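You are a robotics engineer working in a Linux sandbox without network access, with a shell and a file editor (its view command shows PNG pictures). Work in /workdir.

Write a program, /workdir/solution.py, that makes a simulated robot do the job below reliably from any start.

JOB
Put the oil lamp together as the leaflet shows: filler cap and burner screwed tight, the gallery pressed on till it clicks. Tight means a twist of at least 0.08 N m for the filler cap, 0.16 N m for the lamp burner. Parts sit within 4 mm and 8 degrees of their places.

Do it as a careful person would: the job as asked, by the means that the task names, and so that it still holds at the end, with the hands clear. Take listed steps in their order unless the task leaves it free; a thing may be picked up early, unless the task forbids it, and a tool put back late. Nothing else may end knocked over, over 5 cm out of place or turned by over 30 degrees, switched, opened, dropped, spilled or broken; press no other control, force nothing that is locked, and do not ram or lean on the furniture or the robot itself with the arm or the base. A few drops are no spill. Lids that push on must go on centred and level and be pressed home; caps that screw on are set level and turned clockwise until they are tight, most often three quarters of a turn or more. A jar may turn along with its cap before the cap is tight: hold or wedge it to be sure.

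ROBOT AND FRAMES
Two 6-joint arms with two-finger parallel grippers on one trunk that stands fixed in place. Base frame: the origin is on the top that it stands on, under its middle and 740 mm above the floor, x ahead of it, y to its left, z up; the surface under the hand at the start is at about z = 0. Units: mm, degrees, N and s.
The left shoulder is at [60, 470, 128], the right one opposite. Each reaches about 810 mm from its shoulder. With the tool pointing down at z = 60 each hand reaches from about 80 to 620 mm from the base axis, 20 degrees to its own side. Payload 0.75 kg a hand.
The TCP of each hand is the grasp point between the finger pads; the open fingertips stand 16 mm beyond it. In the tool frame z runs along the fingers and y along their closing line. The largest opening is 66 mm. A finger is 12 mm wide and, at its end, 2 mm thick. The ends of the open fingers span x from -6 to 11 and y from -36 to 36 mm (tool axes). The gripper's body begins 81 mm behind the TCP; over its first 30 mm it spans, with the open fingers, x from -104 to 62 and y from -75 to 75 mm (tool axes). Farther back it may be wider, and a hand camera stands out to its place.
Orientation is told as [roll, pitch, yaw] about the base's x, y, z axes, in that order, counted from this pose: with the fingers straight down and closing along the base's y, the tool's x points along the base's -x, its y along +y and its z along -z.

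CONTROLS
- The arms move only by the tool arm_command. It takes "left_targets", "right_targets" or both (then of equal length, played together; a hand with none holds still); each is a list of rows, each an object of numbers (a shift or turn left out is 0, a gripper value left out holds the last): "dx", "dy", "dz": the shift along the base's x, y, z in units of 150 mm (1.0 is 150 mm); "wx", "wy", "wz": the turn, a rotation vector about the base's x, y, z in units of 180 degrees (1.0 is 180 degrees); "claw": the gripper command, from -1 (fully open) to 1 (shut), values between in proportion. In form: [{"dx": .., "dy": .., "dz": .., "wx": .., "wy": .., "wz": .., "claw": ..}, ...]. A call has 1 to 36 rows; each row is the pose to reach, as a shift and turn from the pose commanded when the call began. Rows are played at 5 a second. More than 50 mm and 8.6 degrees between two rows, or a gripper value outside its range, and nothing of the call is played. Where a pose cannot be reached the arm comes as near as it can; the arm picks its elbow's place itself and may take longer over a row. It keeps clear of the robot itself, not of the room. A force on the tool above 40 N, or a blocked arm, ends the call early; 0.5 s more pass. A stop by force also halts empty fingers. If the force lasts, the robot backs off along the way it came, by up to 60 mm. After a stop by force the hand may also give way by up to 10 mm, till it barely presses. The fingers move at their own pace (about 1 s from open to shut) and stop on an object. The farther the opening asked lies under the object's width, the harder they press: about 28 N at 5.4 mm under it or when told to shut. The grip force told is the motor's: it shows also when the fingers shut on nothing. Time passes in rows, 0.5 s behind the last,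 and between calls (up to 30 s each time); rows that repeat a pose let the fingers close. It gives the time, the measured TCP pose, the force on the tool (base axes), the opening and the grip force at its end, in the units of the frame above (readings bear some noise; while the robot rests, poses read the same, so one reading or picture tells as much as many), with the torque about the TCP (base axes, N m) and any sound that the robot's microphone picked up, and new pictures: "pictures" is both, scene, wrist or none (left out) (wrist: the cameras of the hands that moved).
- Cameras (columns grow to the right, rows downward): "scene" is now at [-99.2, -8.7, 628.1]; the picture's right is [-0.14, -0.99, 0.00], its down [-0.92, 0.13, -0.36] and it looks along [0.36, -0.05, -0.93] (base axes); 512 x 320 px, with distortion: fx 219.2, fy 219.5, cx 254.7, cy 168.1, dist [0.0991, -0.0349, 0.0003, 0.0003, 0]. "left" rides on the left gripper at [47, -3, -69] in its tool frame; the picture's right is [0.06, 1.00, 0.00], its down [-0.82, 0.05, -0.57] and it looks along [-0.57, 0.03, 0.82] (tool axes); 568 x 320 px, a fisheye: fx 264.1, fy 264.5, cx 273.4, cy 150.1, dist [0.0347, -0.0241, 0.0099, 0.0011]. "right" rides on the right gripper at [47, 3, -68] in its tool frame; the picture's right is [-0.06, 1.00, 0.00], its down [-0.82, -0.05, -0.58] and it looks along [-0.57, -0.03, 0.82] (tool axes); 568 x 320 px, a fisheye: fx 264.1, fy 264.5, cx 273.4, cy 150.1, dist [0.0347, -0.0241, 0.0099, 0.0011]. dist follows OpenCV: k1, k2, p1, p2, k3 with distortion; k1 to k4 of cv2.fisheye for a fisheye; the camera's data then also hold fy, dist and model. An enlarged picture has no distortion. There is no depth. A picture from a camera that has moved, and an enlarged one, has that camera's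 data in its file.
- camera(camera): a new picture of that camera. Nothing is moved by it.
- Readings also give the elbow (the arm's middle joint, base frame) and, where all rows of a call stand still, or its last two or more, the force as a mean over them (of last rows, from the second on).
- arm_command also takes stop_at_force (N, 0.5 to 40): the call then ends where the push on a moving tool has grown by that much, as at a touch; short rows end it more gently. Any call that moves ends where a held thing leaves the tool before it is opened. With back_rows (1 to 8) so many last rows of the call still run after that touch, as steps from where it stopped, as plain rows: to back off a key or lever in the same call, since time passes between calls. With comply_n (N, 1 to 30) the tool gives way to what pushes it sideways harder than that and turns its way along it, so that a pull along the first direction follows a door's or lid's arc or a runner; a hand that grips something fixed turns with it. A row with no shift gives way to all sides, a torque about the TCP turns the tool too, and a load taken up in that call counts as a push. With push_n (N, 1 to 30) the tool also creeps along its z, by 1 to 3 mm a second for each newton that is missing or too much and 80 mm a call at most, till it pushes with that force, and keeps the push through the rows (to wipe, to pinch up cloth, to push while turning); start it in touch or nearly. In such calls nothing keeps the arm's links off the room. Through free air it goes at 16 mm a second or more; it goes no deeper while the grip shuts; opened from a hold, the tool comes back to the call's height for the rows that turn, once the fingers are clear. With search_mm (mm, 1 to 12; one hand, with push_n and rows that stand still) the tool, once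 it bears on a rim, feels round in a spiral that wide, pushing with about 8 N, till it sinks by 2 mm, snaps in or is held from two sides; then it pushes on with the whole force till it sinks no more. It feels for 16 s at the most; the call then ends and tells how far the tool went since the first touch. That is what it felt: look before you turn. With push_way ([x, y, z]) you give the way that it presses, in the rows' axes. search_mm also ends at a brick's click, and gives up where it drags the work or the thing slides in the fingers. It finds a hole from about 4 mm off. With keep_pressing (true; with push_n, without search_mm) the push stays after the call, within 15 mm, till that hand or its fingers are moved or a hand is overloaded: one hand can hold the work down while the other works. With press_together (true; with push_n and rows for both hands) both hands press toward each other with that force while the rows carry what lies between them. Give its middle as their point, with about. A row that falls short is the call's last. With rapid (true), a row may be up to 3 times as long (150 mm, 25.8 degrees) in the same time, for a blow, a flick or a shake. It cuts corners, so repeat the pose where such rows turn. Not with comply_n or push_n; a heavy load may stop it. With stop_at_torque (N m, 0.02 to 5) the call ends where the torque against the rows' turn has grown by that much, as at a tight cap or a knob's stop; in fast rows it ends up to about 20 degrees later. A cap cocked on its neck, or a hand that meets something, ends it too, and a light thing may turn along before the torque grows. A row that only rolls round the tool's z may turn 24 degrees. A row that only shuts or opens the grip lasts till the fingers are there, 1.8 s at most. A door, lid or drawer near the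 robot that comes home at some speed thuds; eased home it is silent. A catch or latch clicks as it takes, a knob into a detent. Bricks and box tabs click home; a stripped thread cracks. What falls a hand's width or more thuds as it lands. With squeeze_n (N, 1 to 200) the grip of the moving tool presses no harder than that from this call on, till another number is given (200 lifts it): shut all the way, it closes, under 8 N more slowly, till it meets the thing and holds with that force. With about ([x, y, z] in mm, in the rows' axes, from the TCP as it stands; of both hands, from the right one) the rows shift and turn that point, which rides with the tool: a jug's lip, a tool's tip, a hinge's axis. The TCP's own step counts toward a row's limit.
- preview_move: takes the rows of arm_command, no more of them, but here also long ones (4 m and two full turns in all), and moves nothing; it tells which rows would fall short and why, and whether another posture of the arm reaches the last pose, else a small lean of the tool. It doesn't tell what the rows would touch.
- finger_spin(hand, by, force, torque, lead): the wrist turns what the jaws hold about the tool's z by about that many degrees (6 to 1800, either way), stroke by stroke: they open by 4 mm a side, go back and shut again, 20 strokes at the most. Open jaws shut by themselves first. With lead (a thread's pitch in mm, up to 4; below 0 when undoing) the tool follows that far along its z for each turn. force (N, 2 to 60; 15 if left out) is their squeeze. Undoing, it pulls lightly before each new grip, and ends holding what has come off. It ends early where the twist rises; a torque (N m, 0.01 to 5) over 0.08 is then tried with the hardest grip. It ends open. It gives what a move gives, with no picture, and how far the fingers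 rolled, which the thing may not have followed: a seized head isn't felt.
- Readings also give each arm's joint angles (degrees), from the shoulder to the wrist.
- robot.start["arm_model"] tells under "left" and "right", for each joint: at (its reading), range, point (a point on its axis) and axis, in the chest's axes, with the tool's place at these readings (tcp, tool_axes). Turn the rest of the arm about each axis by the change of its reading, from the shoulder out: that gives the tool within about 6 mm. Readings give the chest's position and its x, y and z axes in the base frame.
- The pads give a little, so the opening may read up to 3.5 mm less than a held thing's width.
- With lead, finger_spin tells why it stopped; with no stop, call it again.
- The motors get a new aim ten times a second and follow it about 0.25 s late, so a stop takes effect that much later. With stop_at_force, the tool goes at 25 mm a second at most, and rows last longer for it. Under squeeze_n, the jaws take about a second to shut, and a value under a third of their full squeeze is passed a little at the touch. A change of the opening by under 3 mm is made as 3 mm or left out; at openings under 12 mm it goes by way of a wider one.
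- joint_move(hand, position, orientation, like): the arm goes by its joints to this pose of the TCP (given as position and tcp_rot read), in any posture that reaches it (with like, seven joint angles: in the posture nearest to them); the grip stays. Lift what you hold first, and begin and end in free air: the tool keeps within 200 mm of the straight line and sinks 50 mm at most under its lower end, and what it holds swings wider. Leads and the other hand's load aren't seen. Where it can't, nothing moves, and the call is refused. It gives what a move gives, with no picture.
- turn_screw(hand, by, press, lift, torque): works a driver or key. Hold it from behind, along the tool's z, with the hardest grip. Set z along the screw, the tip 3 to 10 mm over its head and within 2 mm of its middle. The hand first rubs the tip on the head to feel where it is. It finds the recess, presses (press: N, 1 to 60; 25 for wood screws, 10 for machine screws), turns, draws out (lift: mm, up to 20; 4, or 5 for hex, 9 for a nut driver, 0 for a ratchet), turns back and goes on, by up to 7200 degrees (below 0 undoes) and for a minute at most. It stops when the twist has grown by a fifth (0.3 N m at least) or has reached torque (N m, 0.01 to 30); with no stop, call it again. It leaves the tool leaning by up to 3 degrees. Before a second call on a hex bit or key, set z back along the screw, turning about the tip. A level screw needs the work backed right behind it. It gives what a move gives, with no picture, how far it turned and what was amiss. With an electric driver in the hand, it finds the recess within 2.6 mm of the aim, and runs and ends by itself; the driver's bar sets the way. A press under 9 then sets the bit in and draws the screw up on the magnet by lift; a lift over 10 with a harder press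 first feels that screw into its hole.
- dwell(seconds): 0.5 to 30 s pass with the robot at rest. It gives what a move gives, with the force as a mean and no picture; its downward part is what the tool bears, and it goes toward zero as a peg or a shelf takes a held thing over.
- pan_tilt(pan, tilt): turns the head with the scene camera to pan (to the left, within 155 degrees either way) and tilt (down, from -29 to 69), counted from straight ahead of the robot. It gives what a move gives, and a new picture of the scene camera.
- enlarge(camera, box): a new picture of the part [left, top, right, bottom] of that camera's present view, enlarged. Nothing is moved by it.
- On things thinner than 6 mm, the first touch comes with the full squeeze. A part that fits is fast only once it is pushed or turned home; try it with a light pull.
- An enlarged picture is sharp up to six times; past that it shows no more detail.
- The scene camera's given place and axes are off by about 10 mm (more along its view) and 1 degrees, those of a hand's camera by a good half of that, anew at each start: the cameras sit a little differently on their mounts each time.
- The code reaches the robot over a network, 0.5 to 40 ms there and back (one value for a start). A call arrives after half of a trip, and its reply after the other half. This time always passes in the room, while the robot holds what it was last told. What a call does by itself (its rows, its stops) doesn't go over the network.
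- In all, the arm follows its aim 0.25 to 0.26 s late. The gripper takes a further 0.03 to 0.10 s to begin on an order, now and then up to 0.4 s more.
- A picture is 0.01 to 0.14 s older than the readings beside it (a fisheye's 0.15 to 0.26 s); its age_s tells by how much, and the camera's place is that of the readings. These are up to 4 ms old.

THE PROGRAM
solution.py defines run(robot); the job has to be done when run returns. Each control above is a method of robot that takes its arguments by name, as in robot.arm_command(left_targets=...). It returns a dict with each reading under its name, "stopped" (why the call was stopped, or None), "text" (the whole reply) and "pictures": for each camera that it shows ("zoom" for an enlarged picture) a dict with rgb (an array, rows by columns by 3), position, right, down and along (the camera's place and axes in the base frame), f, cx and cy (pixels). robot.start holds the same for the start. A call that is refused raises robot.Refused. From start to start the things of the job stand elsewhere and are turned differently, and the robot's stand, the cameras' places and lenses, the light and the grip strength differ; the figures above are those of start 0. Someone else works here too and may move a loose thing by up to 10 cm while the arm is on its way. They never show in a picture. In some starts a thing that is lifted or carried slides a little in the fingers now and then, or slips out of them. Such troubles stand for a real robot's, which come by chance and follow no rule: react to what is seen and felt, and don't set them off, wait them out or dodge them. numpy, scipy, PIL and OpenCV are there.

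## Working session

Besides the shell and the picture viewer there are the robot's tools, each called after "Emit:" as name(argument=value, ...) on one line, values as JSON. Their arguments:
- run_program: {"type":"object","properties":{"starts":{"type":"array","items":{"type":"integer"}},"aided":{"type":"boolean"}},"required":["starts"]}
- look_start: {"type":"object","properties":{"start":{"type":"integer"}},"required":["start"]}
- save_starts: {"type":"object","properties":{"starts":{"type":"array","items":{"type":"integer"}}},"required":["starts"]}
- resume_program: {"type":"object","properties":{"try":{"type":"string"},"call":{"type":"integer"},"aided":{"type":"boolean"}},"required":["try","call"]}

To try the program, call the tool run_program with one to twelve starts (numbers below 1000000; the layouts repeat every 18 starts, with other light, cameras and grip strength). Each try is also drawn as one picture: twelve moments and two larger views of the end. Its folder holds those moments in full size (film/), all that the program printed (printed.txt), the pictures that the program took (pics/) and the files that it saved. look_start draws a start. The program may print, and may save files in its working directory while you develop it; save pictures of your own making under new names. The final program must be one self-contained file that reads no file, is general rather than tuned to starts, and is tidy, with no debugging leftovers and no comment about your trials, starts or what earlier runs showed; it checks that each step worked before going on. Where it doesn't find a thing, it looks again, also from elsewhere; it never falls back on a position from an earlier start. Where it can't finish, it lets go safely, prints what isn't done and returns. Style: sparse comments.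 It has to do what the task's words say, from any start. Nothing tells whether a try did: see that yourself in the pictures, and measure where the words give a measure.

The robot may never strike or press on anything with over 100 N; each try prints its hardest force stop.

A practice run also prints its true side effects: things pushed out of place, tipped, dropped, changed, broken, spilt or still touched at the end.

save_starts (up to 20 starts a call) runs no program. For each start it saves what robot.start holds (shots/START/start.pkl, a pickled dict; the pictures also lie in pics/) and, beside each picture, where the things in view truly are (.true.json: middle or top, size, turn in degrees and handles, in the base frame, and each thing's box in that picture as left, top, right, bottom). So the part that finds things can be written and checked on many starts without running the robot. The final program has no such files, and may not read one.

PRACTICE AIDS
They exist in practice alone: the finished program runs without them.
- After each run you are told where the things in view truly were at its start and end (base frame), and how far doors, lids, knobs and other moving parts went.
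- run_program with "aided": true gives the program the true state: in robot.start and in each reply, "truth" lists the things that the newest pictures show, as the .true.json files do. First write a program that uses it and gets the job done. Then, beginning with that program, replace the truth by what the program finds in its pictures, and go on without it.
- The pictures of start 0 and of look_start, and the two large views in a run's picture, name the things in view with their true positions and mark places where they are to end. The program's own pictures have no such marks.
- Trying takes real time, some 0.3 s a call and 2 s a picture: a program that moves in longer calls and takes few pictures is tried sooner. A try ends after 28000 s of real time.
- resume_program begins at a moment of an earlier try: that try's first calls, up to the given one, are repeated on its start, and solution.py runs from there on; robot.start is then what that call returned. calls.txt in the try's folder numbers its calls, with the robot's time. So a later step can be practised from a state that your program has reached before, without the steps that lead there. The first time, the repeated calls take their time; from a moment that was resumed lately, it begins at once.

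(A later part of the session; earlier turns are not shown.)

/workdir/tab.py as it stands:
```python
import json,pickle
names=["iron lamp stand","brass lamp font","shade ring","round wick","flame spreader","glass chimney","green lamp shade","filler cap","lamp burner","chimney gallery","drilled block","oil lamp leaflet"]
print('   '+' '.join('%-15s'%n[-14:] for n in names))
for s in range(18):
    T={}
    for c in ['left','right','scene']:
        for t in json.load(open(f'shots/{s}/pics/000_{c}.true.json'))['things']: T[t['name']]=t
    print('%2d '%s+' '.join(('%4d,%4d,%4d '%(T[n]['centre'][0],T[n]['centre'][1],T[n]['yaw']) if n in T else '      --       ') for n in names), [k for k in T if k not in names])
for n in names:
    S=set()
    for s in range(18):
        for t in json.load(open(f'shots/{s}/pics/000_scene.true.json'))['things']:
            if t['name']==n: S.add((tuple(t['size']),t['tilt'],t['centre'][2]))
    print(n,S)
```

```bash
cd /workdir && cat src/50_room.py src/60_hands.py
```

```text
# ---------------------------------------------------------------- keeping clear

def rod(a, b, r0, r1, count):
    return np.linspace(np.r_[a, r0], np.r_[b, r1], count)


def distance_table(shapes):
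    """Signed distance to a part over (radius, height), at 0.5 mm."""
    solid = np.zeros((640, 300), np.uint8)
    for shape in shapes:
        if isinstance(shape, Lathe) and not shape.at.any():
            cv2.fillPoly(solid, [np.round((shape.a + [0, 70]) * 2).astype(np.int32)], 1)
    return (cv2.distanceTransform(1 - solid, cv2.DIST_L2, 5) - cv2.distanceTransform(solid, cv2.DIST_L2, 5)) / 2


TABLES = {name: distance_table(shapes) for name, shapes in SHAPES.items()}
PALM = np.vstack([rod((0, -58, -97), (0, 58, -97), 21, 21, 7), rod((0, 0, -125), (0, 0, -200), 30, 34, 4),
                  rod((51, 0, -78), (25, 0, -90), 13, 9, 3),
                  *[rod((-30, y, -115), (-92, y, -115), 22, 22, 3) for y in (-10, 10)]])
FIXTURES = np.vstack([rod((0, 0, 10), (0, 0, 50), 50, 45, 3), rod((0, 0, 70), (-130, 0, 640), 36, 36, 20),
                      *[rod((60, y, 15), (60, y, 100), 80, 65, 3) for y in (-470, 470)],
                      *[rod((-40, y, 10), (-130, y, 10), 60, 60, 3) for y in (-470, 470)]])


def parking(hand):
    return Pose((210, 460 * SIDES[hand], 270), DOWN)


def hand_balls(opening):
    """The gripper as balls (x, y, z, radius) in the tool's frame."""
    y = opening / 2
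    finger = np.vstack([rod((-2, y + 1.5, 14.5), (-9, y + 5, -15), 1.5, 4, 6),
                        rod((7, y + 1.5, 14.5), (13, y + 5, -15), 1.5, 4, 6),
                        rod((-11, y + 7, -28), (-18, y + 12, -60), 7, 12, 3),
                        rod((14, y + 7, -28), (17, y + 12, -60), 7, 12, 3)])
    return np.vstack([finger, finger * [1, -1, 1, 1], PALM])


def part_balls(name):
    """Points on a part's outside, in its own frame."""
    profile = SHAPES[name][0].a
    rim = cv2.convexHull(np.vstack([profile, profile * [0, 1]]).astype(np.float32))[:, 0]
    rim = np.vstack([np.linspace(a, b, int(norm(b - a) / 20) + 1, endpoint=False)
                     for a, b in zip(rim, np.roll(rim, -1, 0))])
    kept = []
    for r, z in rim[np.argsort(-rim[:, 0] + 0.01 * rim[:, 1])]:
        if r > 1 and all(np.hypot(r - a, z - b) > 8 for a, b in kept):
            kept.append((r, z))
    return np.array([np.r_[r * heading(a) + z * Z, 1] for r, z in kept
                     for a in np.linspace(0, 360, int(r / 3) + 6, endpoint=False)])


class Room:
    """Clearances, and paths that keep them."""

    def __init__(self, belief):
        self.belief = belief
        self.furniture = []

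    def balls(self, hand, q, opening, carried=()):
        """Centres and radii of an arm's balls at joint readings q; carried is (name, pose in the tool) pairs."""
        B = self.belief
        local = np.vstack([hand_balls(opening)] + [np.c_[pose @ b[:, :3], b[:, 3]]
                                                   for name, pose in carried for b in [part_balls(name)]])
        tcp, R, points, _ = links(SIDES[hand], np.atleast_2d(q) + B.error(hand))
        f = np.linspace(0, 1, 7)[:-1, None]
        elbow, wrist = points[:, None, 2], points[:, None, 3]
        centres = np.concatenate([tcp[:, None] + local[:, :3] @ np.swapaxes(R, 1, 2),
                                  elbow + f * (wrist - elbow), elbow * (1 - f[1:4])], 1)
        return B.value[hand + " base"] @ centres, np.r_[local[:, 3], [42] * 6, [35] * 3]

    def distance(self, points, skip=()):
        """Distance from points to the nearest thing, up to 60 mm."""
        B = self.belief
        flat = points.reshape(-1, 3)
        d = np.minimum(60.0, flat[:, 2])
        for name in B.parts:
            if name in skip or B.holder(name):
                continue
            local = B.pose(name).inv @ flat
            r = np.hypot(local[:, 0], local[:, 1])
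            near = np.flatnonzero((r < RADIUS[name] + 60) & (local[:, 2] > -60) & (local[:, 2] < HEIGHT[name] + 60))
            at = np.round(np.c_[local[near, 2] + 70, r[near]] * 2).astype(int)
            d[near] = np.minimum(d[near], TABLES[name][at[:, 0], at[:, 1]])
        for pose, half in self.furniture:
            out = np.abs(pose.inv @ flat) - half
            d = np.minimum(d, np.linalg.norm(np.maximum(out, 0), axis=1) + np.minimum(out.max(1), 0))
        return d.reshape(points.shape[:-1])

    def free(self, spots, skip):
        """Width of bare table round each spot."""
        B = self.belief
        things = [(B.pose(name) @ (Z * HEIGHT[name] / 2), max(RADIUS[name], HEIGHT[name] / 2.5))
                  for name in B.parts if name != skip and not B.holder(name)]
        things += [(ball[:3], ball[3]) for ball in FIXTURES if ball[2] < 100]
        d = np.min([np.linalg.norm((spots - p)[:, :2], axis=1) - r for p, r in things], 0)
        for pose, half in self.furniture:
            d = np.minimum(d, np.linalg.norm(np.maximum(np.abs(pose.inv @ spots) - half, 0)[:, :2], axis=1))
        return d

    def clearance(self, hand, q, opening, carried=(), skip=(), tips=True, alone=False):
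        """The least clearance of an arm at each set of joint readings; if alone, with the other one parked."""
        q = np.atleast_2d(q)
        valid = slack(q) > 0
        out = np.full(len(q), -99.0)
        if not valid.any():
            return out
        centres, radii = self.balls(hand, q[valid], opening, carried)
        d = self.distance(centres, list(skip) + [name for name, _ in carried])
        d = np.where(d < 60, d - radii + (0 if tips else 6 * (radii < 4.1)), 60).min(1)
        other = self.belief.arms[OTHER[hand]]
        rest = parking(other.name)
        posture = self.belief.joints(other.name, rest.p, rest.R) if alone else other.q
        places, sizes = self.balls(other.name, posture, other.opening)
        solid = np.vstack([FIXTURES, np.c_[places[0], sizes + 10][sizes > 12]])
        reach, sizes = centres[:, :-4], radii[:-4]
        low, high = reach.min((0, 1)) - 70, reach.max((0, 1)) + 70
        for ball in solid[((solid[:, :3] + solid[:, 3:] > low) & (solid[:, :3] - solid[:, 3:] < high)).all(1)]:
            d = np.minimum(d, (np.linalg.norm(reach - ball[:3], axis=2) - sizes).min(1) - ball[3])
        upper = np.linalg.norm(reach[:, :-5, None] - centres[:, None, -3:], axis=3).min(2)
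        out[valid] = np.minimum(d, (upper - sizes[:-5]).min(1) - 35)
        return out

    def routes(self, hand, start, goal, level):
        """Joint paths from start to goal, the low and direct ones first."""
        side = SIDES[hand]
        (_, R0, a, _), (_, R1, b, _) = links(side, start), links(side, goal)
        ends = np.array([[bearing(w), np.hypot(w[0], w[1]), w[2]] for w in (a[3], b[3])])
        turn = unrot(R1 @ R0.T)[2] if level else 0
        turn += 360 * round((side * (goal[5] - start[5] - goal[0] + start[0]) - turn) / 360)
        rest = unrot(about(2, -turn) @ R1 @ R0.T)
        t = np.r_[np.zeros(6), np.linspace(0, 1, 41), np.ones(6)]
        R = about(2, turn * t) @ Rotation.from_rotvec(np.radians(rest) * t[:, None]).as_matrix() @ R0
        low = ends[:, 2].min()
        options = [(rise, reach) for rise in (0, 30, 60, 100, 140, 190, 250) for reach in (600, 430, 340, 250)]
        for rise, reach in sorted(options, key=lambda o: o[0] + 0.5 * max(0, ends[:, 1].max() - o[1])):
            up = ends.copy()
            up[:, 2] = np.maximum(up[:, 2], low + rise)
            up[:, 1] = np.minimum(up[:, 1], reach)
            far = np.linalg.norm(ends[:, 1:], axis=1).clip(595, 605)
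            up[:, 1] = np.minimum(up[:, 1], np.sqrt(np.maximum(far ** 2 - up[:, 2] ** 2, 1)))
            az, r, z = np.vstack([np.linspace(ends[0], up[0], 7)[:-1], np.linspace(*up, 41),
                                  np.linspace(up[1], ends[1], 7)[1:]]).T
            wrist = np.c_[r * np.cos(np.radians(az)), r * np.sin(np.radians(az)), z]
            path = inverse(side, wrist + HAND * R[..., 2], R)
            if not level:
                down = path[:, 1] + path[:, 2]
                pitch = start[[1, 2, 4]].sum() * (1 - t) + goal[[1, 2, 4]].sum() * t - down
                path[:, 3:] = start[3:] + t[:, None] * (goal - start)[3:]
                path[:, 4] = np.clip(pitch, min(start[4], goal[4], 20), max(start[4], goal[4], 122))
            if np.all(slack(path) > min(1, slack(start) - 0.5)) and np.abs(np.diff(path, axis=0)).max() < 30:
                yield path

    def route(self, hand, start, goal, opening, carried=(), margin=18.0, alone=False):
        """The first clear path; one that keeps the load level if there is any."""
        for share in (1.0, 0.4):
            for level in (True, False) if carried else (False, True):
                for path in self.routes(hand, start, goal, level):
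                    clear = self.clearance(hand, np.clip(path, LIMITS[:, 0] + 0.01, LIMITS[:, 1] - 0.01),
                                           opening, carried, alone=alone)
                    tcp = links(SIDES[hand], path)[0]
                    steps = np.linalg.norm(np.diff(tcp, axis=0), axis=1) + np.abs(np.diff(path[:, 5]))
                    way = np.r_[0, np.cumsum(steps)]
                    wanted = np.minimum(clear[0] + 0.1 * share * way, clear[-1] + 0.1 * share * (way[-1] - way))
                    if np.all(clear > np.minimum(margin * share, wanted) - 2):
                        return path
        return None


# ---------------------------------------------------------------- looking and moving

class Trouble(Exception):
    """A step did not go as it should."""


class Dropped(Trouble):
    """The part is no longer between the fingers."""


def tool_axes(yaw, tilt=0.0):
    """Fingers down, leaning away from the hand's camera by tilt."""
    return about(2, yaw) @ about(1, -np.asarray(tilt, float)) @ DOWN


def raw_pixels(lens, points):
    """Pixels in a camera's own picture of points in its frame."""
    r = np.maximum(np.hypot(points[..., 0], points[..., 1]), 1e-9)
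    k = lens["dist"]
    if lens["model"] == "fisheye":
        t = np.arctan2(r, points[..., 2])
        bent = t * (1 + k[0] * t ** 2 + k[1] * t ** 4 + k[2] * t ** 6 + k[3] * t ** 8)
    else:
        t = np.minimum(r / np.maximum(points[..., 2], 1e-3), 1.7)
        bent = t * (1 + k[0] * t ** 2 + k[1] * t ** 4)
    return points[..., :2] * (bent / r)[..., None] * [lens["f"], lens["fy"]] + [lens["cx"], lens["cy"]]


class Hands:
    def __init__(self, robot):
        self.link = Link(robot)
        self.lens = dict(robot.start["pictures"])
        self.head = camera_pose(self.lens["scene"])
        self.arms = {name: Arm(self.link, name) for name in SIDES}
        self.belief = Belief(self.link, self.arms)
        self.room = Room(self.belief)

    def pose(self, name):
        for hand, arm in self.arms.items():
            self.belief.follow(hand, arm.q)
        return self.belief.pose(name)

    def eye(self, camera):
        self.pose("left")
        return self.belief.eye(camera, self.head)

    def turn_head(self, pan, tilt):
        reply = self.link.call("pan_tilt", pan=float(pan), tilt=float(np.clip(tilt, -25, 69)))
        self.head = camera_pose(reply["pictures"]["scene"])

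    def picture(self, camera, centre, half):
        """An enlarged picture round centre, both in units of the distance along the view."""
        lens = self.lens[camera]
        size = np.array(lens["rgb"].shape[1::-1])
        half = max(half, (42 if camera == "scene" else 46) / lens["f"])
        left, mid, right = raw_pixels(lens, np.array([[centre[0] + s * half, centre[1], 1.0] for s in (-1, 0, 1)]))
        tall = 0.3 * (right[0] - left[0]) if camera == "scene" else 5
        low = np.clip([left[0], mid[1] - tall], 0, size - 10)
        high = np.clip([right[0], mid[1] + tall], low + 10, size)
        reply = self.link.call("enlarge", camera=camera, box=[float(x) for x in (*low, *high)])
        return View(camera, reply["pictures"]["zoom"])

    def picture_of(self, camera, points, border=12.0):
        Q = self.eye(camera).inv @ np.asarray(points, float)
        Q[:, 2] = np.maximum(Q[:, 2], 20)
        flat = np.clip(Q[:, :2] / Q[:, 2:], -1.3, 1.3)
        extent = np.ptp(flat, axis=0) / 2 + border / Q[:, 2].mean()
        return self.picture(camera, (flat.min(0) + flat.max(0)) / 2,
                            max(extent[0], extent[1] * (1.6 if camera == "scene" else 1)))

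    def look(self, camera, *names, border=12.0):
        """Enlarge these parts, update from all that shows, and return the shares of edges found."""
        points = np.vstack([self.pose(name) @ part_balls(name)[:, :3] for name in names])
        return self.observe(self.picture_of(camera, points, border))

    def survey(self, hand):
        return self.observe(self.picture(hand, (0.0, -0.25), 1.05))

    def observe(self, view, names=None):
        return self.belief.observe(view, self.belief.parts if names is None else names)

    def carried(self, hand):
        B = self.belief
        return [(name, B.value[name]) for name in B.parts if B.parent[name] == hand]

    def joints(self, hand, pose):
        return self.belief.joints(hand, pose.p, pose.R)

    def play(self, hand, path, **options):
        stopped = self.arms[hand].play(path, **options)
        if stopped:
            print(f"The {hand} arm stopped: {stopped}")
            raise Trouble(stopped)

    def travel(self, hand, goal, opening=None, hold=3):
        """Go round everything to a pose, or to joint readings."""
        arm = self.arms[hand]
        q = self.joints(hand, goal) if isinstance(goal, Pose) else goal
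        carried = self.carried(hand)
        path = None if slack(q) <= 0 else self.room.route(hand, arm.q, q, max(arm.opening, opening or 0), carried)
        if path is None:
            raise Trouble(f"no clear way for the {hand} arm")
        self.play(hand, arm.paced(path, 26 if carried else 42), hold=hold, opening=opening)

    def straight(self, hand, goal, start=None):
        start = start or self.pose(hand)
        d = start.offset_to(goal)
        poses = [start.nudged(d * t) for t in np.linspace(0, 1, 13)[1:]]
        path = self.belief.joints(hand, np.array([p.p for p in poses]), np.array([p.R for p in poses]))
        if slack(path).min() < -1:
            raise Trouble(f"out of the {hand} arm's reach")
        return path

    def glide(self, hand, goal, speed=10.0, **options):
        self.play(hand, self.arms[hand].paced(self.straight(hand, goal), speed), **options)

    def creep(self, hand, goal, line, point=(0, 0, 0), push=5.0):
        """Feed the tool along a line in small steps, steering a point of it. Returns how far it stayed short."""
        arm, stalled, before, forces = self.arms[hand], 0, np.inf, []
        while True:
            tool = self.pose(hand)
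            miss = goal @ point - tool @ point
            ahead = miss @ line
            force = -arm.reading("wrist_force") @ line
            if before - ahead > 0.4:
                stalled, forces = 0, forces + [force]
            else:
                stalled += 4 if force > np.median(forces) + push else 1
            if ahead < 0.8 or stalled >= 8:
                return ahead
            gain = 0.4 if stalled else 1.0
            turn = 0.4 * gain * tool.offset_to(goal)[3:].clip(-1, 1)
            shift = 0.6 * gain * (miss - ahead * line).clip(-2, 2) + line * (2.0 if ahead > 3 else 1.5)
            if arm.send([np.r_[shift - np.cross(np.radians(turn), tool.R @ point), turn]]):
                raise Trouble(f"the {hand} hand met something")
            before = ahead

    def approach(self, hand, goal, line, run_up, **options):
        """Come up to a pose along a line, with the play of the joints taken up first."""
        start = goal.shifted(-line * run_up)
        sideways = unit(np.cross(Z, start.p - self.arms[hand].shoulder))
        arm = self.arms[hand]
        first = start.shifted(sideways * 4 - line * 10)
        path = np.vstack([self.straight(hand, first), self.straight(hand, start.shifted(sideways), first)])
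        self.play(hand, arm.paced(path, 6), **options)

    def park(self, hand):
        self.travel(hand, parking(hand), opening=FULL_OPEN, hold=0)

    def calibrate(self, hand, count=5):
        """Learn the arm's errors from wide pictures of the parts, taken in varied postures."""
        B, arm = self.belief, self.arms[hand]
        self.observe(self.picture(hand, (0.0, 0.0), 0.8), [hand])
        rng = np.random.default_rng(1)
        places = np.array([B.pose(name).p for name in B.parts])
        worth = np.array([RADIUS[name] ** 0.5 for name in B.parts])
        n = 1500
        p = np.c_[rng.uniform(60, 480, n), arm.side * rng.uniform(-40, 400, n), rng.uniform(130, 260, n)]
        R = tool_axes(rng.uniform(-180, 180, n), rng.choice([0, 0, -25, 25], n))
        q = B.joints(hand, p, R)
        eye = B.value[hand + " eye"]
        Q = (places - (p + R @ eye.p)[:, None]) @ (R @ eye.R)
        u, v = Q[..., 0] / Q[..., 2], Q[..., 1] / Q[..., 2]
        seen = (Q[..., 2] > 0) & (np.abs(u) < 0.85) & (v > -1.1) & ((v < -0.3) | ((np.abs(u) < 0.25) & (v < 0.5)))
        merit = np.log(1e-3 + (seen * worth / np.linalg.norm(Q, axis=2).clip(250)).sum(1))
        usable = (slack(q) > 8) & (seen.sum(1) >= 3)
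        usable[usable] = self.room.clearance(hand, q[usable], FULL_OPEN) > 45
        q, merit, done = q[usable], merit[usable], []
        while len(done) < count and len(q):
            novelty = np.min([np.linalg.norm((q - d) / [25, 25, 30, 25, 30, 70], axis=1) for d in done or [q * 0]], 0)
            i = np.argmax(merit + 0.6 * novelty.clip(0, 3) * bool(done) - np.abs(q - arm.q).max(1) / 250)
            path = self.room.route(hand, arm.q, q[i], FULL_OPEN, margin=40)
            if path is not None:
                self.play(hand, arm.paced(path), hold=3)
                if sum(share > 0.5 for share in self.survey(hand).values()) >= 2:
                    done.append(q[i])
            q, merit = np.delete(q, i, 0), np.delete(merit, i)

    def viewpoint(self, hand, point, distance, liking):
        """Bring a hand's camera to look at a point, from the direction liked best."""
        B, arm = self.belief, self.arms[hand]
        yaw, tilt, far, pitch = (g.ravel() for g in np.meshgrid(np.arange(-180, 180, 15.0), (-20, 0, 20, 35, 50, 65),
                                                                (1, 1.3, 1.7), (-0.3, -0.6)))
        R, eye = tool_axes(yaw, tilt), B.value[hand + " eye"]
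        sight = np.einsum("nij,nj->ni", R @ eye.R, unit(np.c_[0 * pitch, pitch, 1 + 0 * pitch]))
        q = B.joints(hand, point - sight * (distance * far)[:, None] - R @ eye.p, R)
        merit = liking(sight) - 0.7 * far - np.abs(q - arm.q).max(1) / 400
        usable = slack(q) > 6
        usable[usable] = self.room.clearance(hand, q[usable], FULL_OPEN) > 25
        for i in np.flatnonzero(usable)[np.argsort(-merit[usable])][:25]:
            path = self.room.route(hand, arm.q, q[i], FULL_OPEN, margin=25)
            if path is not None:
                self.play(hand, arm.paced(path), hold=3, opening=FULL_OPEN)
                return True
        return False
```

```bash
cd /workdir && cat src/70_moves.py src/75_fit.py
```

```text
# ---------------------------------------------------------------- picking up and putting down

Plan = namedtuple("Plan", "hand grip target")
YAWS = np.arange(-180, 180, 15.0)
STAND_OFF, LIFT = 55.0, 30.0
RAISING_TILTS = (66, 62, 70, 58, -50, -54)


def grip_pose(name, yaw, tilt):
    """The tool's pose in the frame of the part that it holds."""
    R, grip = tool_axes(yaw, tilt), GRIPS[name]
    cos, sin = heading(tilt)[:2]
    corner = (14.5 - grip.depth) * (max(cos, 0) - 1) + max(8.3 * sin, -3 * sin)
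    return Pose(Z * (grip.height + corner) - R @ (Z * grip.depth), R)


def backed(tool, distance):
    return tool.shifted(-distance * tool.axis)


def loose_opening(name):
    return min(FULL_OPEN, GRIPS[name].width + 14)


class Moves(Hands):
    def seat(self, name):
        return self.pose(SEATS[name].on) @ Pose(SEATS[name].at)

    def lying(self, name):
        return angle(self.pose(name).axis, Z) > 30

    def merits(self, hand, name, tools, rise):
        """How well the hand can come and go along its fingers at these poses, and rise from them."""
        p, R = np.array([t.p for t in tools]), np.array([t.R for t in tools])
        stops = [p, p - R[..., 2] * STAND_OFF / 2, p - R[..., 2] * STAND_OFF, p + Z * rise]
        q = np.array([self.belief.joints(hand, at, R) for at in stops])
        room = slack(q).min(0)
        room[~(np.ptp(q, axis=0).max(1) < 70)] = -99
        clear = np.full(len(p), -99.0)
        if (room > 3).any():
            clear[room > 3] = np.min([self.room.clearance(hand, each[room > 3], loose_opening(name), skip=[name],
                                                          tips=False, alone=True) for each in q], 0)
        stretch = np.nan_to_num(q[..., 2].min(0))
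        merit = room.clip(0, 20) / 20 + clear.clip(0, 20) / 10 + stretch.clip(0, 55) / 30
        return np.where(clear > 3, merit, -np.inf)

    def grips(self, name, part, tilt):
        yaws = np.arange(-180, 180, 60.0) if name == "ring" else YAWS
        if angle(part.axis, Z) > 30:
            yaws = bearing(part.R.T @ Z) + np.array([0, 180])
        return [grip_pose(name, yaw, tilt) for yaw in yaws]

    def reach(self, hand, name, part, tilts, rise=LIFT):
        """The merit of the best grip on a part at this pose."""
        return max(self.merits(hand, name, [part @ grip for grip in self.grips(name, part, tilt)], rise).max()
                   for tilt in tilts)

    def plans(self, name, targets, rise, tilts, liking=lambda plan: 0):
        """Ways to take a part to one of the targets, the best first."""
        part, found = self.pose(name), []
        for hand in SIDES:
            for rank, tilt in enumerate(tilts):
                grips = self.grips(name, part, tilt)
                take = self.merits(hand, name, [part @ grip for grip in grips], LIFT)
                if take.max() == -np.inf:
                    continue
                ends = [target @ grip for target in targets for grip in self.grips(name, target, tilt)]
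                put = self.merits(hand, name, ends, rise)
                for i in np.argsort(-take)[:12]:
                    for j in np.argsort(-put)[:24]:
                        if take[i] + put[j] > -np.inf:
                            plan = Plan(hand, grips[i], ends[j] @ grips[i].inv)
                            turn = np.abs(self.joints(hand, ends[j]) - self.joints(hand, part @ grips[i])).max()
                            found.append((take[i] + put[j] + liking(plan) - 0.25 * rank - turn / 300, plan))
        return [plan for _, plan in sorted(found, key=lambda f: -f[0])]

    def choose(self, name, targets, rise, tilts, **options):
        """The best plan with a clear way for the load."""
        part = self.pose(name)
        for plan in self.plans(name, targets, rise, tilts, **options)[:30]:
            start, goal = (self.joints(plan.hand, (pose @ plan.grip).shifted(Z * up))
                           for pose, up in ((part, LIFT), (plan.target, rise)))
            load = [(name, plan.grip.inv)]
            if self.room.route(plan.hand, start, goal, GRIPS[name].width, load, alone=True) is not None:
                return plan
        return None

    def make_room(self, hand):
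        other = OTHER[hand]
        if norm(self.pose(other).p - parking(other).p) > 40:
            self.park(other)

    def sight(self, hand, name):
        """Look at a part that the hand is about to take."""
        B = self.belief
        if B.parent[name] is None:
            B.doubt(name, [2, 2, 0, 0, 0, 3 * self.lying(name)])
        view = self.picture_of(hand, self.pose(name) @ part_balls(name)[:, :3], 20)
        if self.observe(view).get(name, 0) < 0.5:
            raise Trouble(f"the {name} is not where it was")
        if name in MARKS and name not in B.marked:
            B.find_mark(view, name)

    def close_on(self, hand, name):
        B, arm = self.belief, self.arms[hand]
        arm.settle(0.0, squeeze_n=200)
        if abs(arm.opening + 1.5 - GRIPS[name].width) > 3.5:
            raise Trouble(f"the fingers missed the {name}")
        held = self.pose(hand).inv @ self.pose(name)
        middle = held @ (Z * GRIPS[name].height)
        held = held.turned(swing(held.axis, held.axis * [1, 0, 1]), middle).shifted(-middle * Y)
        B.put(name, held, spread(held, middle, [0.8, 0.4, 0.8], [0.6, 0.8, 0.8]), hand)
        arm.load = GRIPS[name].mass

    def take(self, name, plan):
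        hand = plan.hand
        self.make_room(hand)
        self.travel(hand, backed(self.pose(name) @ plan.grip, STAND_OFF), FULL_OPEN)
        self.sight(hand, name)
        goal = self.pose(name) @ plan.grip
        self.approach(hand, goal, goal.axis, 18, opening=loose_opening(name))
        self.sight(hand, name)
        goal = self.pose(name) @ plan.grip
        self.creep(hand, goal, goal.axis)
        self.close_on(hand, name)
        self.glide(hand, self.pose(hand).shifted(Z * LIFT), 8)
        self.check_grip(hand, name)

    def check_grip(self, hand, name):
        if self.arms[hand].opening < GRIPS[name].width - 8:
            raise Dropped(f"the {name} slipped out")

    def over(self, name, target, height):
        """The tool's pose that holds the part at this height over the target, unturned."""
        part = self.pose(name)
        return Pose(target.p + Z * height, swing(part.axis, target.axis) @ part.R) @ self.belief.value[name].inv

    def gap(self, name, target):
        """Sideways miss, height and tilt of a part against the target."""
        local = target.inv @ self.pose(name)
        return norm(local.p[:2]), local.p[2], angle(local.axis, Z)

    def loosen(self, name):
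        """Allow for a held part having slid or swung in the fingers."""
        held = self.belief.value[name]
        self.belief.doubt(name, spread(held, held @ (Z * GRIPS[name].height), [0.8, 0.2, 0.8], [0.4, 1.5, 0.4]))

    def back_off(self, hand):
        self.glide(hand, backed(self.pose(hand), STAND_OFF), 8)

    def set_down(self, hand, name, target):
        B, arm = self.belief, self.arms[hand]
        self.travel(hand, (target @ B.value[name].inv).shifted(Z * LIFT))
        self.check_grip(hand, name)
        self.loosen(name)
        self.look(hand, name)
        self.approach(hand, self.over(name, target, 0), -Z, 8)
        self.creep(hand, self.over(name, target, -2.5), -Z, B.value[name].p)
        pose = self.pose(name)
        arm.settle(loose_opening(name))
        arm.load = 0.0
        B.put(name, Pose(np.r_[pose.p[:2], target.p[2]], swing(pose.axis, target.axis) @ pose.R),
              [2, 2, 0.5, 1, 1, 4] if self.lying(name) else [1.5, 1.5, 0.01, 0.01, 0.01, 2])
        self.back_off(hand)

    def spots(self, name):
        """Bare places on the table, the roomy and near ones first."""
        grid = np.array([(x, y, 0) for x in range(90, 540, 30) for y in range(-330, 331, 30)], float)
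        free = self.room.free(grid, name) - RADIUS[name]
        order = np.argsort(np.linalg.norm(grid - self.pose(name).p, axis=1) / 12 - free.clip(0, 70))
        found = []
        for spot in grid[order[free[order] > 25]]:
            if all(norm(spot - other) > 50 for other in found):
                found.append(spot)
        return found

    def relay(self, name, tilts, rise):
        """Bring a part one step nearer to standing where a hand can take it to its seat."""
        def suited(poses, hands, tilts):
            good = (pose for pose in poses if any(self.reach(hand, name, pose, tilts) > 3 for hand in hands))
            return list(islice(good, 12))

        part, spots = self.pose(name), self.spots(name)
        hands = [hand for hand in SIDES if self.reach(hand, name, self.seat(name), tilts, rise) > -np.inf]
        targets = suited(map(Pose, spots), hands, tilts[:1])
        plan = self.choose(name, targets, LIFT, RAISING_TILTS if self.lying(name) else LEANS)
        if plan is None and self.lying(name):
            middle = part @ (Z * GRIPS[name].height) * [1, 1, 0]
            poses = (part.turned(about(2, yaw), middle).shifted(spot - middle) for spot in spots for yaw in YAWS[::2])
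            plan = self.choose(name, suited(poses, SIDES, RAISING_TILTS[:1]), LIFT,
                               angle(part.axis, Z) - np.array([10, 0, 20, -10, 30]))
        if plan is None:
            raise Trouble(f"no way to take the {name}")
        self.take(name, plan)
        self.set_down(plan.hand, name, plan.target)


# ---------------------------------------------------------------- fitting and screwing

Screw = namedtuple("Screw", "twist press")
SCREWS = {"cap": Screw(0.08, 3), "burner": Screw(0.16, 11)}
WRIST_DRAG = 0.05


class Fitting(Moves):
    def lower(self, hand, name, height, **options):
        """Lower a held part onto its seat. Returns the height over the seat at which it stopped."""
        goal = self.over(name, self.seat(name), height)
        return height + self.creep(hand, goal, -Z, self.belief.value[name].p, **options)

    def look_at_joint(self, camera, name):
        """Enlarge the place where a part meets its seat."""
        B, part, seat = self.belief, self.pose(name), self.seat(name)
        radius = 30 if name == "ring" else RADIUS[name]
        rim = np.array([radius * heading(a) for a in range(0, 360, 30)])
        points = np.vstack([part @ rim, part @ (rim + Z * min(HEIGHT[name], 60)), seat @ (rim - Z * 5)])
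        B.doubt("stand", [0.3, 0.3, 0, 0, 0, 0])
        if B.on_lamp("font"):
            B.doubt("font", [0.3, 0.3, 0, 0, 0, 0.3])
        if B.parent[name] in self.arms:
            self.loosen(name)
        return self.observe(self.picture_of(camera, points, 14), [n for n in B.parts if n == name or B.on_lamp(n)])

    def watch(self, hand, name):
        """Bring the free hand to see the joint from the side that the working hand's camera judges worst."""
        other, point = OTHER[hand], self.seat(name) @ (Z * (SEATS[name].entry + 8))
        ray = unit((point - self.eye(hand).p) * [1, 1, 0])
        return self.viewpoint(other, point, 140 + RADIUS[name], lambda s: s[:, 2] + np.abs(np.cross(s, ray)[:, 2]))

    def fetch(self, name, tilts):
        """Pick a part up so that it can go on its seat. Returns the plan."""
        def liking(plan):
            roll = SIDES[plan.hand] * self.joints(plan.hand, plan.target @ plan.grip)[5]
            return min(roll, 0) / 100 if name in SCREWS else 0

        rise = SEATS[name].clear + 20
        for _ in range(4):
            plan = None if self.lying(name) else self.choose(name, [self.seat(name)], rise, tilts, liking=liking)
            if plan is not None:
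                self.take(name, plan)
                return plan
            self.relay(name, tilts, rise)
        raise Trouble(f"no way to take the {name}")

    def line_up(self, name, plan):
        """Carry a part over its seat, and measure from two sides how it stands there."""
        hand, seat = plan.hand, SEATS[name]
        self.travel(hand, (plan.target @ self.belief.value[name].inv).shifted(Z * (seat.clear + 20)))
        self.check_grip(hand, name)
        self.look_at_joint(hand, name)
        watching = self.watch(hand, name)
        for height in sorted({seat.clear, seat.entry}, reverse=True):
            self.approach(hand, self.over(name, self.seat(name), height), -Z, 12)
            self.check_grip(hand, name)
            self.look_at_joint(hand, name)
            if watching:
                self.look_at_joint(OTHER[hand], name)
        return watching

    def twist(self, hand):
        return -float(self.arms[hand].reading("torque") @ self.arms[hand].pose.axis)

    def release(self, hand, name):
        """Let go of a part that sits on its seat."""
        local = self.pose(SEATS[name].on).inv @ self.pose(name)
        self.arms[hand].settle(loose_opening(name))
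        self.arms[hand].load = 0.0
        at = np.r_[SEATS[name].at[:2], local.p[2]]
        self.belief.put(name, Pose(at, swing(local.axis, Z) @ local.R), [0.2, 0.2, 1, 0.3, 0.3, 1], SEATS[name].on)

    def roll_room(self, hand, name):
        """How far the wrist is free to roll clockwise, and back."""
        arm = self.arms[hand]
        room = []
        for way in (-arm.side, arm.side):
            q = arm.q + np.arange(5, 350, 5.0)[:, None] * way * np.eye(6)[5]
            free = (np.abs(q[:, 5]) < 167) & (
                self.room.clearance(hand, q, loose_opening(name), skip=[name], tips=False) > 3)
            room.append(5.0 * np.argmin(free))
        return room

    def regrip(self, hand, name):
        """Open, roll back, and take the part again on its axis."""
        arm = self.arms[hand]
        self.release(hand, name)
        back = self.roll_room(hand, name)[1]
        for _ in range(2 if back else 0):
            arm.roll(-back / 2, 20)
        grip = grip_pose(name, bearing(-(self.pose(name).inv @ self.pose(hand)).R[:, 0]), 0)
        self.approach(hand, self.pose(name) @ grip, -Z, 8)
        self.look_at_joint(hand, name)
        self.creep(hand, self.pose(name) @ grip, -Z)
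        self.close_on(hand, name)

    def press(self, hand, force):
        arm = self.arms[hand]
        for _ in range(14):
            missing = force - arm.reading("wrist_force")[2]
            if missing < 0:
                return
            arm.send([np.r_[-Z * np.clip(missing / 3, 1, 4), 0, 0, 0]])

    def stroke(self, hand, name):
        """Turn the held part clockwise as far as the wrist goes. Returns whether its twist rose."""
        arm, span = self.arms[hand], self.roll_room(hand, name)[0] - 25
        for _ in range(2 if span > 0 else 0):
            self.press(hand, SCREWS[name].press)
            stopped = arm.roll(span / 2, 8, stop_at_torque=0.12)
            if stopped:
                return "torque" in stopped
        return False

    def tighten(self, hand, name, extra):
        """Turn on in small plain steps, since a stop lets the wrist spring back. Returns the twist borne."""
        arm, screw, most = self.arms[hand], SCREWS[name], 0.0
        self.press(hand, screw.press + extra)
        start = arm.pose.p
        for _ in range(5):
            arm.roll(5, 2.5)
            self.link.call("dwell", seconds=0.5)
            most = max(most, self.twist(hand) - WRIST_DRAG)
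            if most > screw.twist + 0.07 or norm((arm.pose.p - start)[:2]) > 2.5:
                break
        print(f"The {name} bore a twist of {most:.2f} N m.")
        return most

    def screw(self, hand, name):
        """Screw a held part on, till it has borne its twist in two grips running."""
        firm, weak = 0, 0
        for _ in range(16):
            self.arms[hand].load = 0.0
            if firm or self.stroke(hand, name):
                bore = self.tighten(hand, name, min(2 * weak, 6)) > 1.1 * SCREWS[name].twist
                firm, weak = (firm + 1, weak) if bore else (0, weak + 1)
            if firm == 2:
                return
            self.make_room(hand)
            self.regrip(hand, name)
        raise Trouble(f"the {name} does not get tight")
```

```bash
cd /workdir && cat dev/harness.py dev/steps.py dev/det4.py dev/off.py dev/mont.py; cat solution.py; python3 tab.py
```

```text
import sys,os,pickle,time,copy
import lib
from lib import *
np.set_printoptions(precision=1,suppress=True,linewidth=200)
class Spy:
    def __init__(s,robot,n=0):
        s.r=robot; s.start=robot.start; s.Refused=robot.Refused; s.n=n; s.truth={}; s.note(robot.start); s.f=open('calls.log','w'); s.last=robot.start
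    def note(s,r):
        for t in r.get('truth') or []: s.truth[t['name'].split()[-1]]=t
    def __getattr__(s,name):
        def call(**k):
            r=getattr(s.r,name)(**k); s.note(r)
            s.n+=1
            h=k.get('hand') or ('left' if 'left_targets' in k else 'right' if 'right_targets' in k else None)
            o={a:(len(b) if 'targets' in a else b) for a,b in k.items() if a!='box'}
            extra=[l for l in r['text'].split('\n') if not l.startswith(('left_','right_','left joints','right joints','chest','head pan','time:','pictures','truth')) and l.strip()] if 'time' in r else ''
            print(s.n,name,o,*([r['time'],r[h+'_position'],r[h+'_tcp_rot'],'F',r[h+'_wrist_force'],'T',r[h+'_torque'],'o',r[h+'_opening'],r[h+'_finger_force']] if h else []),extra,file=s.f,flush=True)
            s.extra=extra
            if extra and getattr(s,'loud',True): print('   >>',s.n,name,' | '.join(extra)[:400])
            return r
        return call
_play=Arm.play
def play(s,path,*a,**k):
    b,l=s.q,s.lead.copy(); r=_play(s,path,*a,**k)
    if not r and not k.get('touching'): pickle.dump((s.name,b,l,np.array(path),s.q,s.lead.copy(),s.load),open('moves.pkl','ab'))
    return r
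Arm.play=play
def overlay(B,v,names,shares):
    im=v.rgb.copy(); eye=B.eye(v.camera,v.given)
    for n in names:
        P,T=B.outline(v,n,7)
        for p in v.pixels((eye.inv@B.pose(n))@P): cv2.circle(im,tuple(np.round(p*8).astype(int)),7,(255,0,255) if shares.get(n,0)>=.4 else (255,0,0),-1,cv2.LINE_AA,3)
    cv2.putText(im,' '.join(f'{a[:3]}{b*100:.0f}' for a,b in shares.items()),(2,14),0,.45,(255,255,0))
    return im
def make(Base):
  class Dev(Base):
    nov=0; keep=True
    def observe(s,v,names=None,**k):
        B=s.belief; os.makedirs('ov',exist_ok=True); s.nov+=1
        if s.keep:
            o=copy.copy(v); del o.layers,o.tint
            pickle.dump((o,names,dict(B.value),dict(B.parent),dict(B.slot),B.P.copy(),dict(B.posture),(B.mount,set(B.marked)),{a:b for a,b in s.link.state.items() if a!='pictures'}),open(f'ov/{s.nov:03d}.pkl','wb'))
        sh=super().observe(v,names,**k)
        cv2.imwrite(f'ov/{s.nov:03d}.jpg',overlay(B,v,B.parts if names is None else names,sh)[...,::-1])
        print(f'   ov{s.nov} {v.camera} f{v.f:.0f}',' '.join(f'{a[:3]}{b*100:.0f}' for a,b in sh.items()),file=s.link.robot.f,flush=True)
        return sh
    def from_truth(s,head=102):
        T=s.link.robot.truth
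        for n in SHAPES:
            if n in T and n!='burner': s.belief.put(n,Pose(np.r_[T[n]['centre'][:2],0]),[1,1,.01,.01,.01,.01])
        t=T['block']; s.room.furniture.append((Pose(t['centre'],about(2,t['yaw'])),np.array(t['size'])/2))
        t=T['leaflet']; s.room.furniture.append((Pose(t['centre'],about(2,t['yaw'])),np.array(t['size'])/2))
        t=T['burner']; R=about(2,head)@about(1,t['tilt']); s.belief.put('burner',Pose(np.array(t['centre'])-34*R[:,2],R),[3,3,1,1,1,5])
    def say(s,h,tag=''):
        a=s.arms[h]; p=s.pose(h); print(f'[{s.link.robot.n}] {tag}',p.p,'tilt %.1f'%angle(p.axis,-Z),'F',a.reading('wrist_force'),'T',a.reading('torque').round(2).tolist(),'o',a.opening,a.reading('finger_force'))
    def true(s,*names):
        r=s.link.call('camera',camera='scene'); T=s.link.robot.truth
        for n in names:
            t=T[n]; est=''
            if n in s.belief.value: p=s.pose(n); est=f"est {p@(Z*HEIGHT[n]/2)} tilt {angle(p.axis,Z):.1f}"
            print('   truth',n,t['centre'],'yaw',t['yaw'],'tilt',t['tilt'],t['foot_top_z'],est)
    def checkpoint(s,name):
        spy=s.link.robot; s.link.robot=None
        pickle.dump((s.__dict__,spy.n,spy.truth),open(f'ck_{name}.pkl','wb')); s.link.robot=spy; print('CHECKPOINT',name,'call',spy.n,'time',s.link.state['time'])
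    @classmethod
    def resume(c,robot,path):
        s=c.__new__(c); d,n,T=pickle.load(open('/workdir/runs/'+path,'rb')); s.__dict__.update(d); s.link.robot=Spy(robot,n); s.link.robot.truth={**T,**s.link.robot.truth}
        s.link.state.update({k:v for k,v in robot.start.items() if k!='pictures'})
        for a in s.arms.values():
            if 'aim' not in a.__dict__: a.aim=forward(a.side,a.q+a.give(a.q)[0]+a.__dict__.pop('lead'))
        return s
  return Dev
from harness import *
def put(J,name,plan,hs):
    h=plan.hand; S=SEATS[name]
    J.travel(h,(plan.target@J.belief.value[name].inv).shifted(Z*(S.clear+20)))
    J.check_grip(h,name)
    J.look(h,name,S.on); print('hover',np.array(J.gap(name,J.seat(name))))
    for z,look in hs:
        J.glide(h,J.over(name,J.seat(name),z),4,hold=3,touching=z<S.entry+2); a=np.array(J.gap(name,J.seat(name)))
        if look: J.look(h,name)
        J.say(h,f'to {z}: {a} {np.array(J.gap(name,J.seat(name)))}')
    J.true(name)
def get(J,name,tilts=None,targets=None):
    B=J.belief; t=time.time(); r=SEATS[name].clear+20
    ps=J.plans(name,targets or [J.seat(name)],r,tilts=tilts); print(len(ps)); plan=J.choose(name,ps,r); h=plan.hand; print(name,h,'tilt',angle(plan.grip.axis,-Z),time.time()-t)
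    J.take(name,plan); J.say(h,'lifted'); J.true(name)
    J.look(h,name); print('in hand',B.value[name].p,B.value[name].axis*57)
    return plan
def roll(J,h,by,step=8.0,**o):
    a=J.arms[h]; n=max(1,int(abs(by)/step)); z=a.pose.axis
    done=0
    while done<n:
        m=min(n-done,int(170/step),36)
        st=a.send([np.r_[0,0,0,z*by/n*(i+1)] for i in range(m)],**o); done+=m
        if st: return st
def tru(J,name):
    J.link.call('camera',camera='scene'); return J.link.robot.truth[name]
def servo(J,h,name,target,z,tol=.4,n=8):
    a=J.arms[h]
    for k in range(n):
        e=target@(Z*z)-J.pose(name).p
        if norm(e[:2])<tol and abs(e[2])<1.2: break
        a.send([np.r_[e*[1,1,.7]+r*heading(120*j),0,0,0] for j,r in enumerate((3,3,2.5,2,1.5,1,0))])
    return k
def rep(J,n,tag=''):
    t=tru(J,n); print(f'[{J.link.robot.n}] {n} {tag} gap',np.array(J.gap(n,J.seat(n))),'truth',t['centre'],t['tilt'],t['foot_top_z'],'seat',J.seat(n).p)
def mount(J,n,depth=-3):
    t0=time.time(); plan=J.fetch(n,GRIPS[n].tilts); h=plan.hand; print(n,h,'tilt %.0f'%angle(plan.grip.axis,-Z),'open',J.arms[h].opening)
    w=J.line_up(n,plan); rep(J,n,f'lined {w}'); J.checkpoint(n+'_over')
    J.lower(h,n,depth); J.say(h); 
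    if w: J.look_at_joint(OTHER[h],n)
    rep(J,n,'down')
    J.release(h,n); J.back_off(h); J.look_at_joint(h,n); rep(J,n,'free %.0fs'%(time.time()-t0)); J.checkpoint(n)
from det2 import *
class L: pass
for i in map(int,sys.argv[1:]):
    v,T,st=get(i); t=time.time()
    link=L(); link.state=st; link.robot=L(); link.robot.start=pickle.load(open('/workdir/shots/0/start.pkl','rb'))
    B=Belief(link,{h:Arm(link,h) for h in SIDES})
    S=Scan(v,v.given); foot=S.leaflet(); F={}; pool=[]; sh={}
    for names in (['stand','shade'],[n for n in STUFF if n not in('stand','shade')]):
        f=S.find(names,['burner']); F.update(f); pool+=S.pool
        for n in f:
            if n in SHAPES: B.spot(v,n,f[n].pose)
        sh.update(B.observe(v,B.parts)); S.eye=B.eye('scene',v.given)
    line=f'{i} {time.time()-t:.0f}s z{B.value["head"].p[2]:.0f} '
    for n in STUFF:
        c=np.array(T[n]['centre'])
        mid=lambda f:f.pose@(Z*HEIGHT.get(f.name,20)/2)
        wrong=max([f.score for f in pool if f.name==n and norm(mid(f)-c)>48],default=0)
        line+=f'{n[:3]} '+(f'{F[n].score*100:.0f}/{wrong*100:.0f}/{sh.get(n,0)*100:.0f}'+(' WRONG' if norm(mid(F[n])-c)>48 else '') if n in F else 'MISSING')+' '
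    g=S.ground(foot); d=np.array(T['stand']['centre'])-B.pose('stand').p; c=np.array(T['leaflet']['centre'])-d
    print(line,'leaf',np.array([np.median(g[:,0])-c[0],g[:,1].min()-c[1],g[:,1].max()-c[1]]).round(),flush=True)
import sys; sys.path.insert(0,'/workdir/dev')
from harness import *
class L: pass
def load(run,i):
    o,names,value,parent,slot,P,posture,mount,state=pickle.load(open(f'/workdir/runs/{run}/ov/{i:03d}.pkl','rb'))
    link=L(); link.state=state
    B=Belief.__new__(Belief); B.arms={h:Arm(link,h) for h in SIDES}; B.value,B.parent,B.slot,B.P,B.posture,B.mount=value,parent,slot,P,posture,mount; B.rng=np.random.default_rng(0); B.mount,B.marked=mount if isinstance(mount,tuple) else (mount,{'font'})
    g=o.given; v=View(o.camera,dict(rgb=o.rgb,position=g.p,right=g.R[:,0],down=g.R[:,1],along=g.R[:,2],f=o.f,cx=o.centre[0],cy=o.centre[1]))
    return B,v,names
def tri(rays):
    A=sum(np.eye(3)-np.outer(d,d) for o,d in rays); b=sum((np.eye(3)-np.outer(d,d))@o for o,d in rays); p=np.linalg.solve(A,b)
    return p,[round(norm(np.cross(p-o,d)),2) for o,d in rays]
def ck(path,Base):
    c=make(Base); s=c.__new__(c); d,n,T=pickle.load(open('/workdir/runs/'+path,'rb')); s.__dict__.update(d); return s
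import sys,cv2,numpy as np,glob
run=sys.argv[1]; w=int(sys.argv[2]); fs=[]
for a in sys.argv[3:]:
    if a[0].isdigit() and '.' not in a:
        lo,_,hi=a.partition('-'); fs+=[f'/workdir/runs/{run}/ov/{i:03d}.jpg' for i in range(int(lo),int(hi or lo)+1)]
    else: fs+=sorted(glob.glob(f'/workdir/runs/{run}/{a}'))
ims=[]
for f in fs:
    im=cv2.imread(f)
    if im is None: continue
    s=w/max(im.shape[:2]); im=cv2.resize(im,None,fx=s,fy=s,interpolation=cv2.INTER_AREA if s<1 else cv2.INTER_CUBIC); cv2.putText(im,f.split('/')[-1][:-4],(2,im.shape[0]-5),0,.5,(0,255,255)); ims.append(im)
n=max(1,min(len(ims),1750//w)); rows=[]
for j in range(0,len(ims),n):
    r=ims[j:j+n]; h=max(i.shape[0] for i in r); row=np.zeros((h,n*w,3),np.uint8)
    for k,i in enumerate(r): row[:i.shape[0],k*w:k*w+i.shape[1]]=i
    rows.append(row)
cv2.imwrite('/workdir/pics/a.png',np.vstack(rows))
import sys; sys.path.insert(0,'/workdir/dev')
from steps import *
def run(robot):
    J=make(Fitting)(Spy(robot))
    J.room.furniture=[(Pose((300,0,80)),np.array([600,420,80])),(Pose((650,200,130)),np.array([150,300,135]))]
    for h in sorted(SIDES,key=lambda h:-J.pose(h).p[2]): J.park(h)
    out={}
    def tiles(us,vs):
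        r=[]
        for v in vs:
            for u in us:
                w=J.picture('scene',(u,v),0.39); r.append(dict(rgb=w.rgb,position=w.given.p,right=w.given.R[:,0],down=w.given.R[:,1],along=w.given.R[:,2],f=w.f,cx=w.centre[0],cy=w.centre[1]))
        return r
    J.turn_head(0,69); out[0]=tiles((-.37,.37),(-.5,-.05,.4))
    if J.link.robot.truth['stand']['centre'][0]<200:
        for pan in (-75,75):
            J.turn_head(pan,69); out[pan]=tiles((-.37,.37),(-.05,.4))
    pickle.dump((out,J.link.robot.truth,J.link.state),open('tiles.pkl','wb'))
    print(J.head.p)
   ron lamp stand  rass lamp font  shade ring      round wick      flame spreader  glass chimney   een lamp shade  filler cap      lamp burner     himney gallery  drilled block   l lamp leaflet 
 0  244,  -6, -98   114, 200, -25   308, 244,-100    99,-141, -26   379,-199, 174    92,-231, -21   352,-330, 121   367, -88,  21   235,-176, 160   212,-393, -97   383,  80, -90   554, 183, -94  []
 1  175,  60, -88   -26, 303,  95   196, 338, -83   354, -52, -55   202, -69,  84  -159, -80,  72   227,-208,  96    49,  68,-126    22,-105,-152    30,-291,-161   283, 180, -90   456, 340, -92  []
 2  166,  43, -88    68, 289,  86   238, 289, -92  -133,  53, -58    25, 124, -21   328,  20,-177   275,-266, 145   150, -97,  52   323, -67, 148    38,-137,-170   283, 180, -90   460, 273, -90  []
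 3  234,  68, -10   185, 272, 152   384, 269, -98   462, -13, 112   380, 152,-176   531, -45,-143   485,-220, 176   279, -64, 146   296,-360, -66   350,-182,  56   433, 130, -90   593, 242, -90  []
 4  315,  -9,  -2   190, 286, -93   390, 345,-162   518, -97,-116   437,  70,  85   185, -99,   0   445,-316, 104   464, -74,  97   292,-366, -66    62,-187, 177   433, 130, -90   611, 270, -90  []
 5  316, -46, -89   209, 153, -19   406, 272, -10   441, -75, -97   421, 104,  43   218,-294,  44   490,-294,  20   463,  26,  37   140,-124, -91   566,-143,-123   483,  80, -90   641, 299, -89  []
 6  363,  50, -90   140, 133,-160   466, 326,-101   490,  31, 174   568,  39,  11   268,-129,-107   482,-237,-154   404, -92,  34   206, -40,  17   315,-284, 172   483, 180, -90   652, 328, -90  []
 7  368,  53, -91   156, 111,  78   394, 367, 173   251,-141,  10   308, 174, -96   486, -80,  97   412,-274, -15   316, -79,  13   176,-105, -83   528,  22,  38   483, 180, -90   662, 320, -90  []
 8  282,  84,-104   229, 334, -58   413, 348, -94   274,-322,-137   300,-112, -65   422, -28,  95   514,-144,  80   446,  33,-125   392,-114,  56   169,-150, -39   433, 180, -90   599, 248, -89  []
 9  456,  51, -98   299, 259, -83   466, 321, -11   225,-222,-151   312, 113, 122   422,-143,   9   452,-273, 106   215,  70, 150   338, -82,  50   290,  10, 142   483, 180, -90   662, 320, -90  []
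10  313,   0, -90   102, 207, 179   270, 253,  12   172,  66,  39   430, -63, 136   512, -79, 130   358,-221,  89   188,  -2,  23   131,-242,-101   139, -81,  13   433, 130, -90   583, 286, -88  []
11  374, -63, -89   301, 133, -86   460, 227, -81   462,-214,  17   188, -85,-172   579, -85,   8   402,-330,  62   233,  22,-135    73,-149, -72   233,-227, 165   483,  80, -90   656, 194, -93  []
12  339, -66, -87   252, 219,  79   428, 209, -83   170,-211,-173   127,   2, -82   388,-389, -26   603,-218, 160   349,-281,-102   508, -53,  73   211,-295, 140   483,  80, -90   659, 172, -91  []
13  363,  50, -90   150, 267,-130   365, 310,-102   261, -88, -75   496,  84,-161   433, -99, -22   190,-243, 121   328, 201,  93   582, -30,  38   406,-260, -47   483, 180, -90   662, 320, -90  []
14  326,   1, -87   206, 294,-104   409, 306, -95   221,-114,  26   589, -72,  17   476, -33,-139   375,-239, -44   164,  66, 124   123,-142, -73   103,-238, 153   433, 130, -90   610, 263, -88  []
15  175,   4, -79   145, 247, -91   308, 262, -91   342,  54, 119   245,-170, -65   453,  28, -69   344,-288,  65   -22, -92,  74   143,-246,-142   409,-106, 102   333, 130, -90   501, 321, -91  []
16  176, -17,-167    55, 244, -60   246, 265,-103   302, -65, -76   368,-153,-103   450, -96, -28   261,-297, -54   -80,-142, -90    20,-118,-120   110,-273,  79   333,  80, -90   485, 253, -90  []
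17  259, 116, -93   186, 299, 107   364, 352, -91    65, 143, 134   524,  71,-133   419, 109, -30   403,-163,  -1   142,-140,-166   230, -59,  65   181,-224,  50   383, 230, -90   545, 374, -89  []
iron lamp stand {((160.0, 160.0, 26.0), 0, 13.0)}
brass lamp font {((132.0, 132.0, 60.0), 0, 30.0)}
shade ring {((126.0, 126.0, 12.0), 0, 6.0)}
round wick {((22.0, 21.0, 26.0), 0, 13.0)}
flame spreader {((19.0, 19.0, 32.0), 0, 16.0)}
glass chimney {((50.0, 48.0, 150.0), 0, 75.0)}
green lamp shade {((117.0, 117.0, 88.0), 0, 44.0)}
filler cap {((25.0, 25.0, 15.0), 0, 8.0)}
lamp burner {((44.0, 58.0, 68.0), 0, 34.0), ((44.0, 58.0, 68.0), 109, 14.0)}
chimney gallery {((52.0, 52.0, 28.0), 0, 14.0)}
drilled block {((40.0, 40.0, 20.0), 0, 10.0)}
oil lamp leaflet {((420.0, 193.0, 265.0), 0, 133.0)}
```

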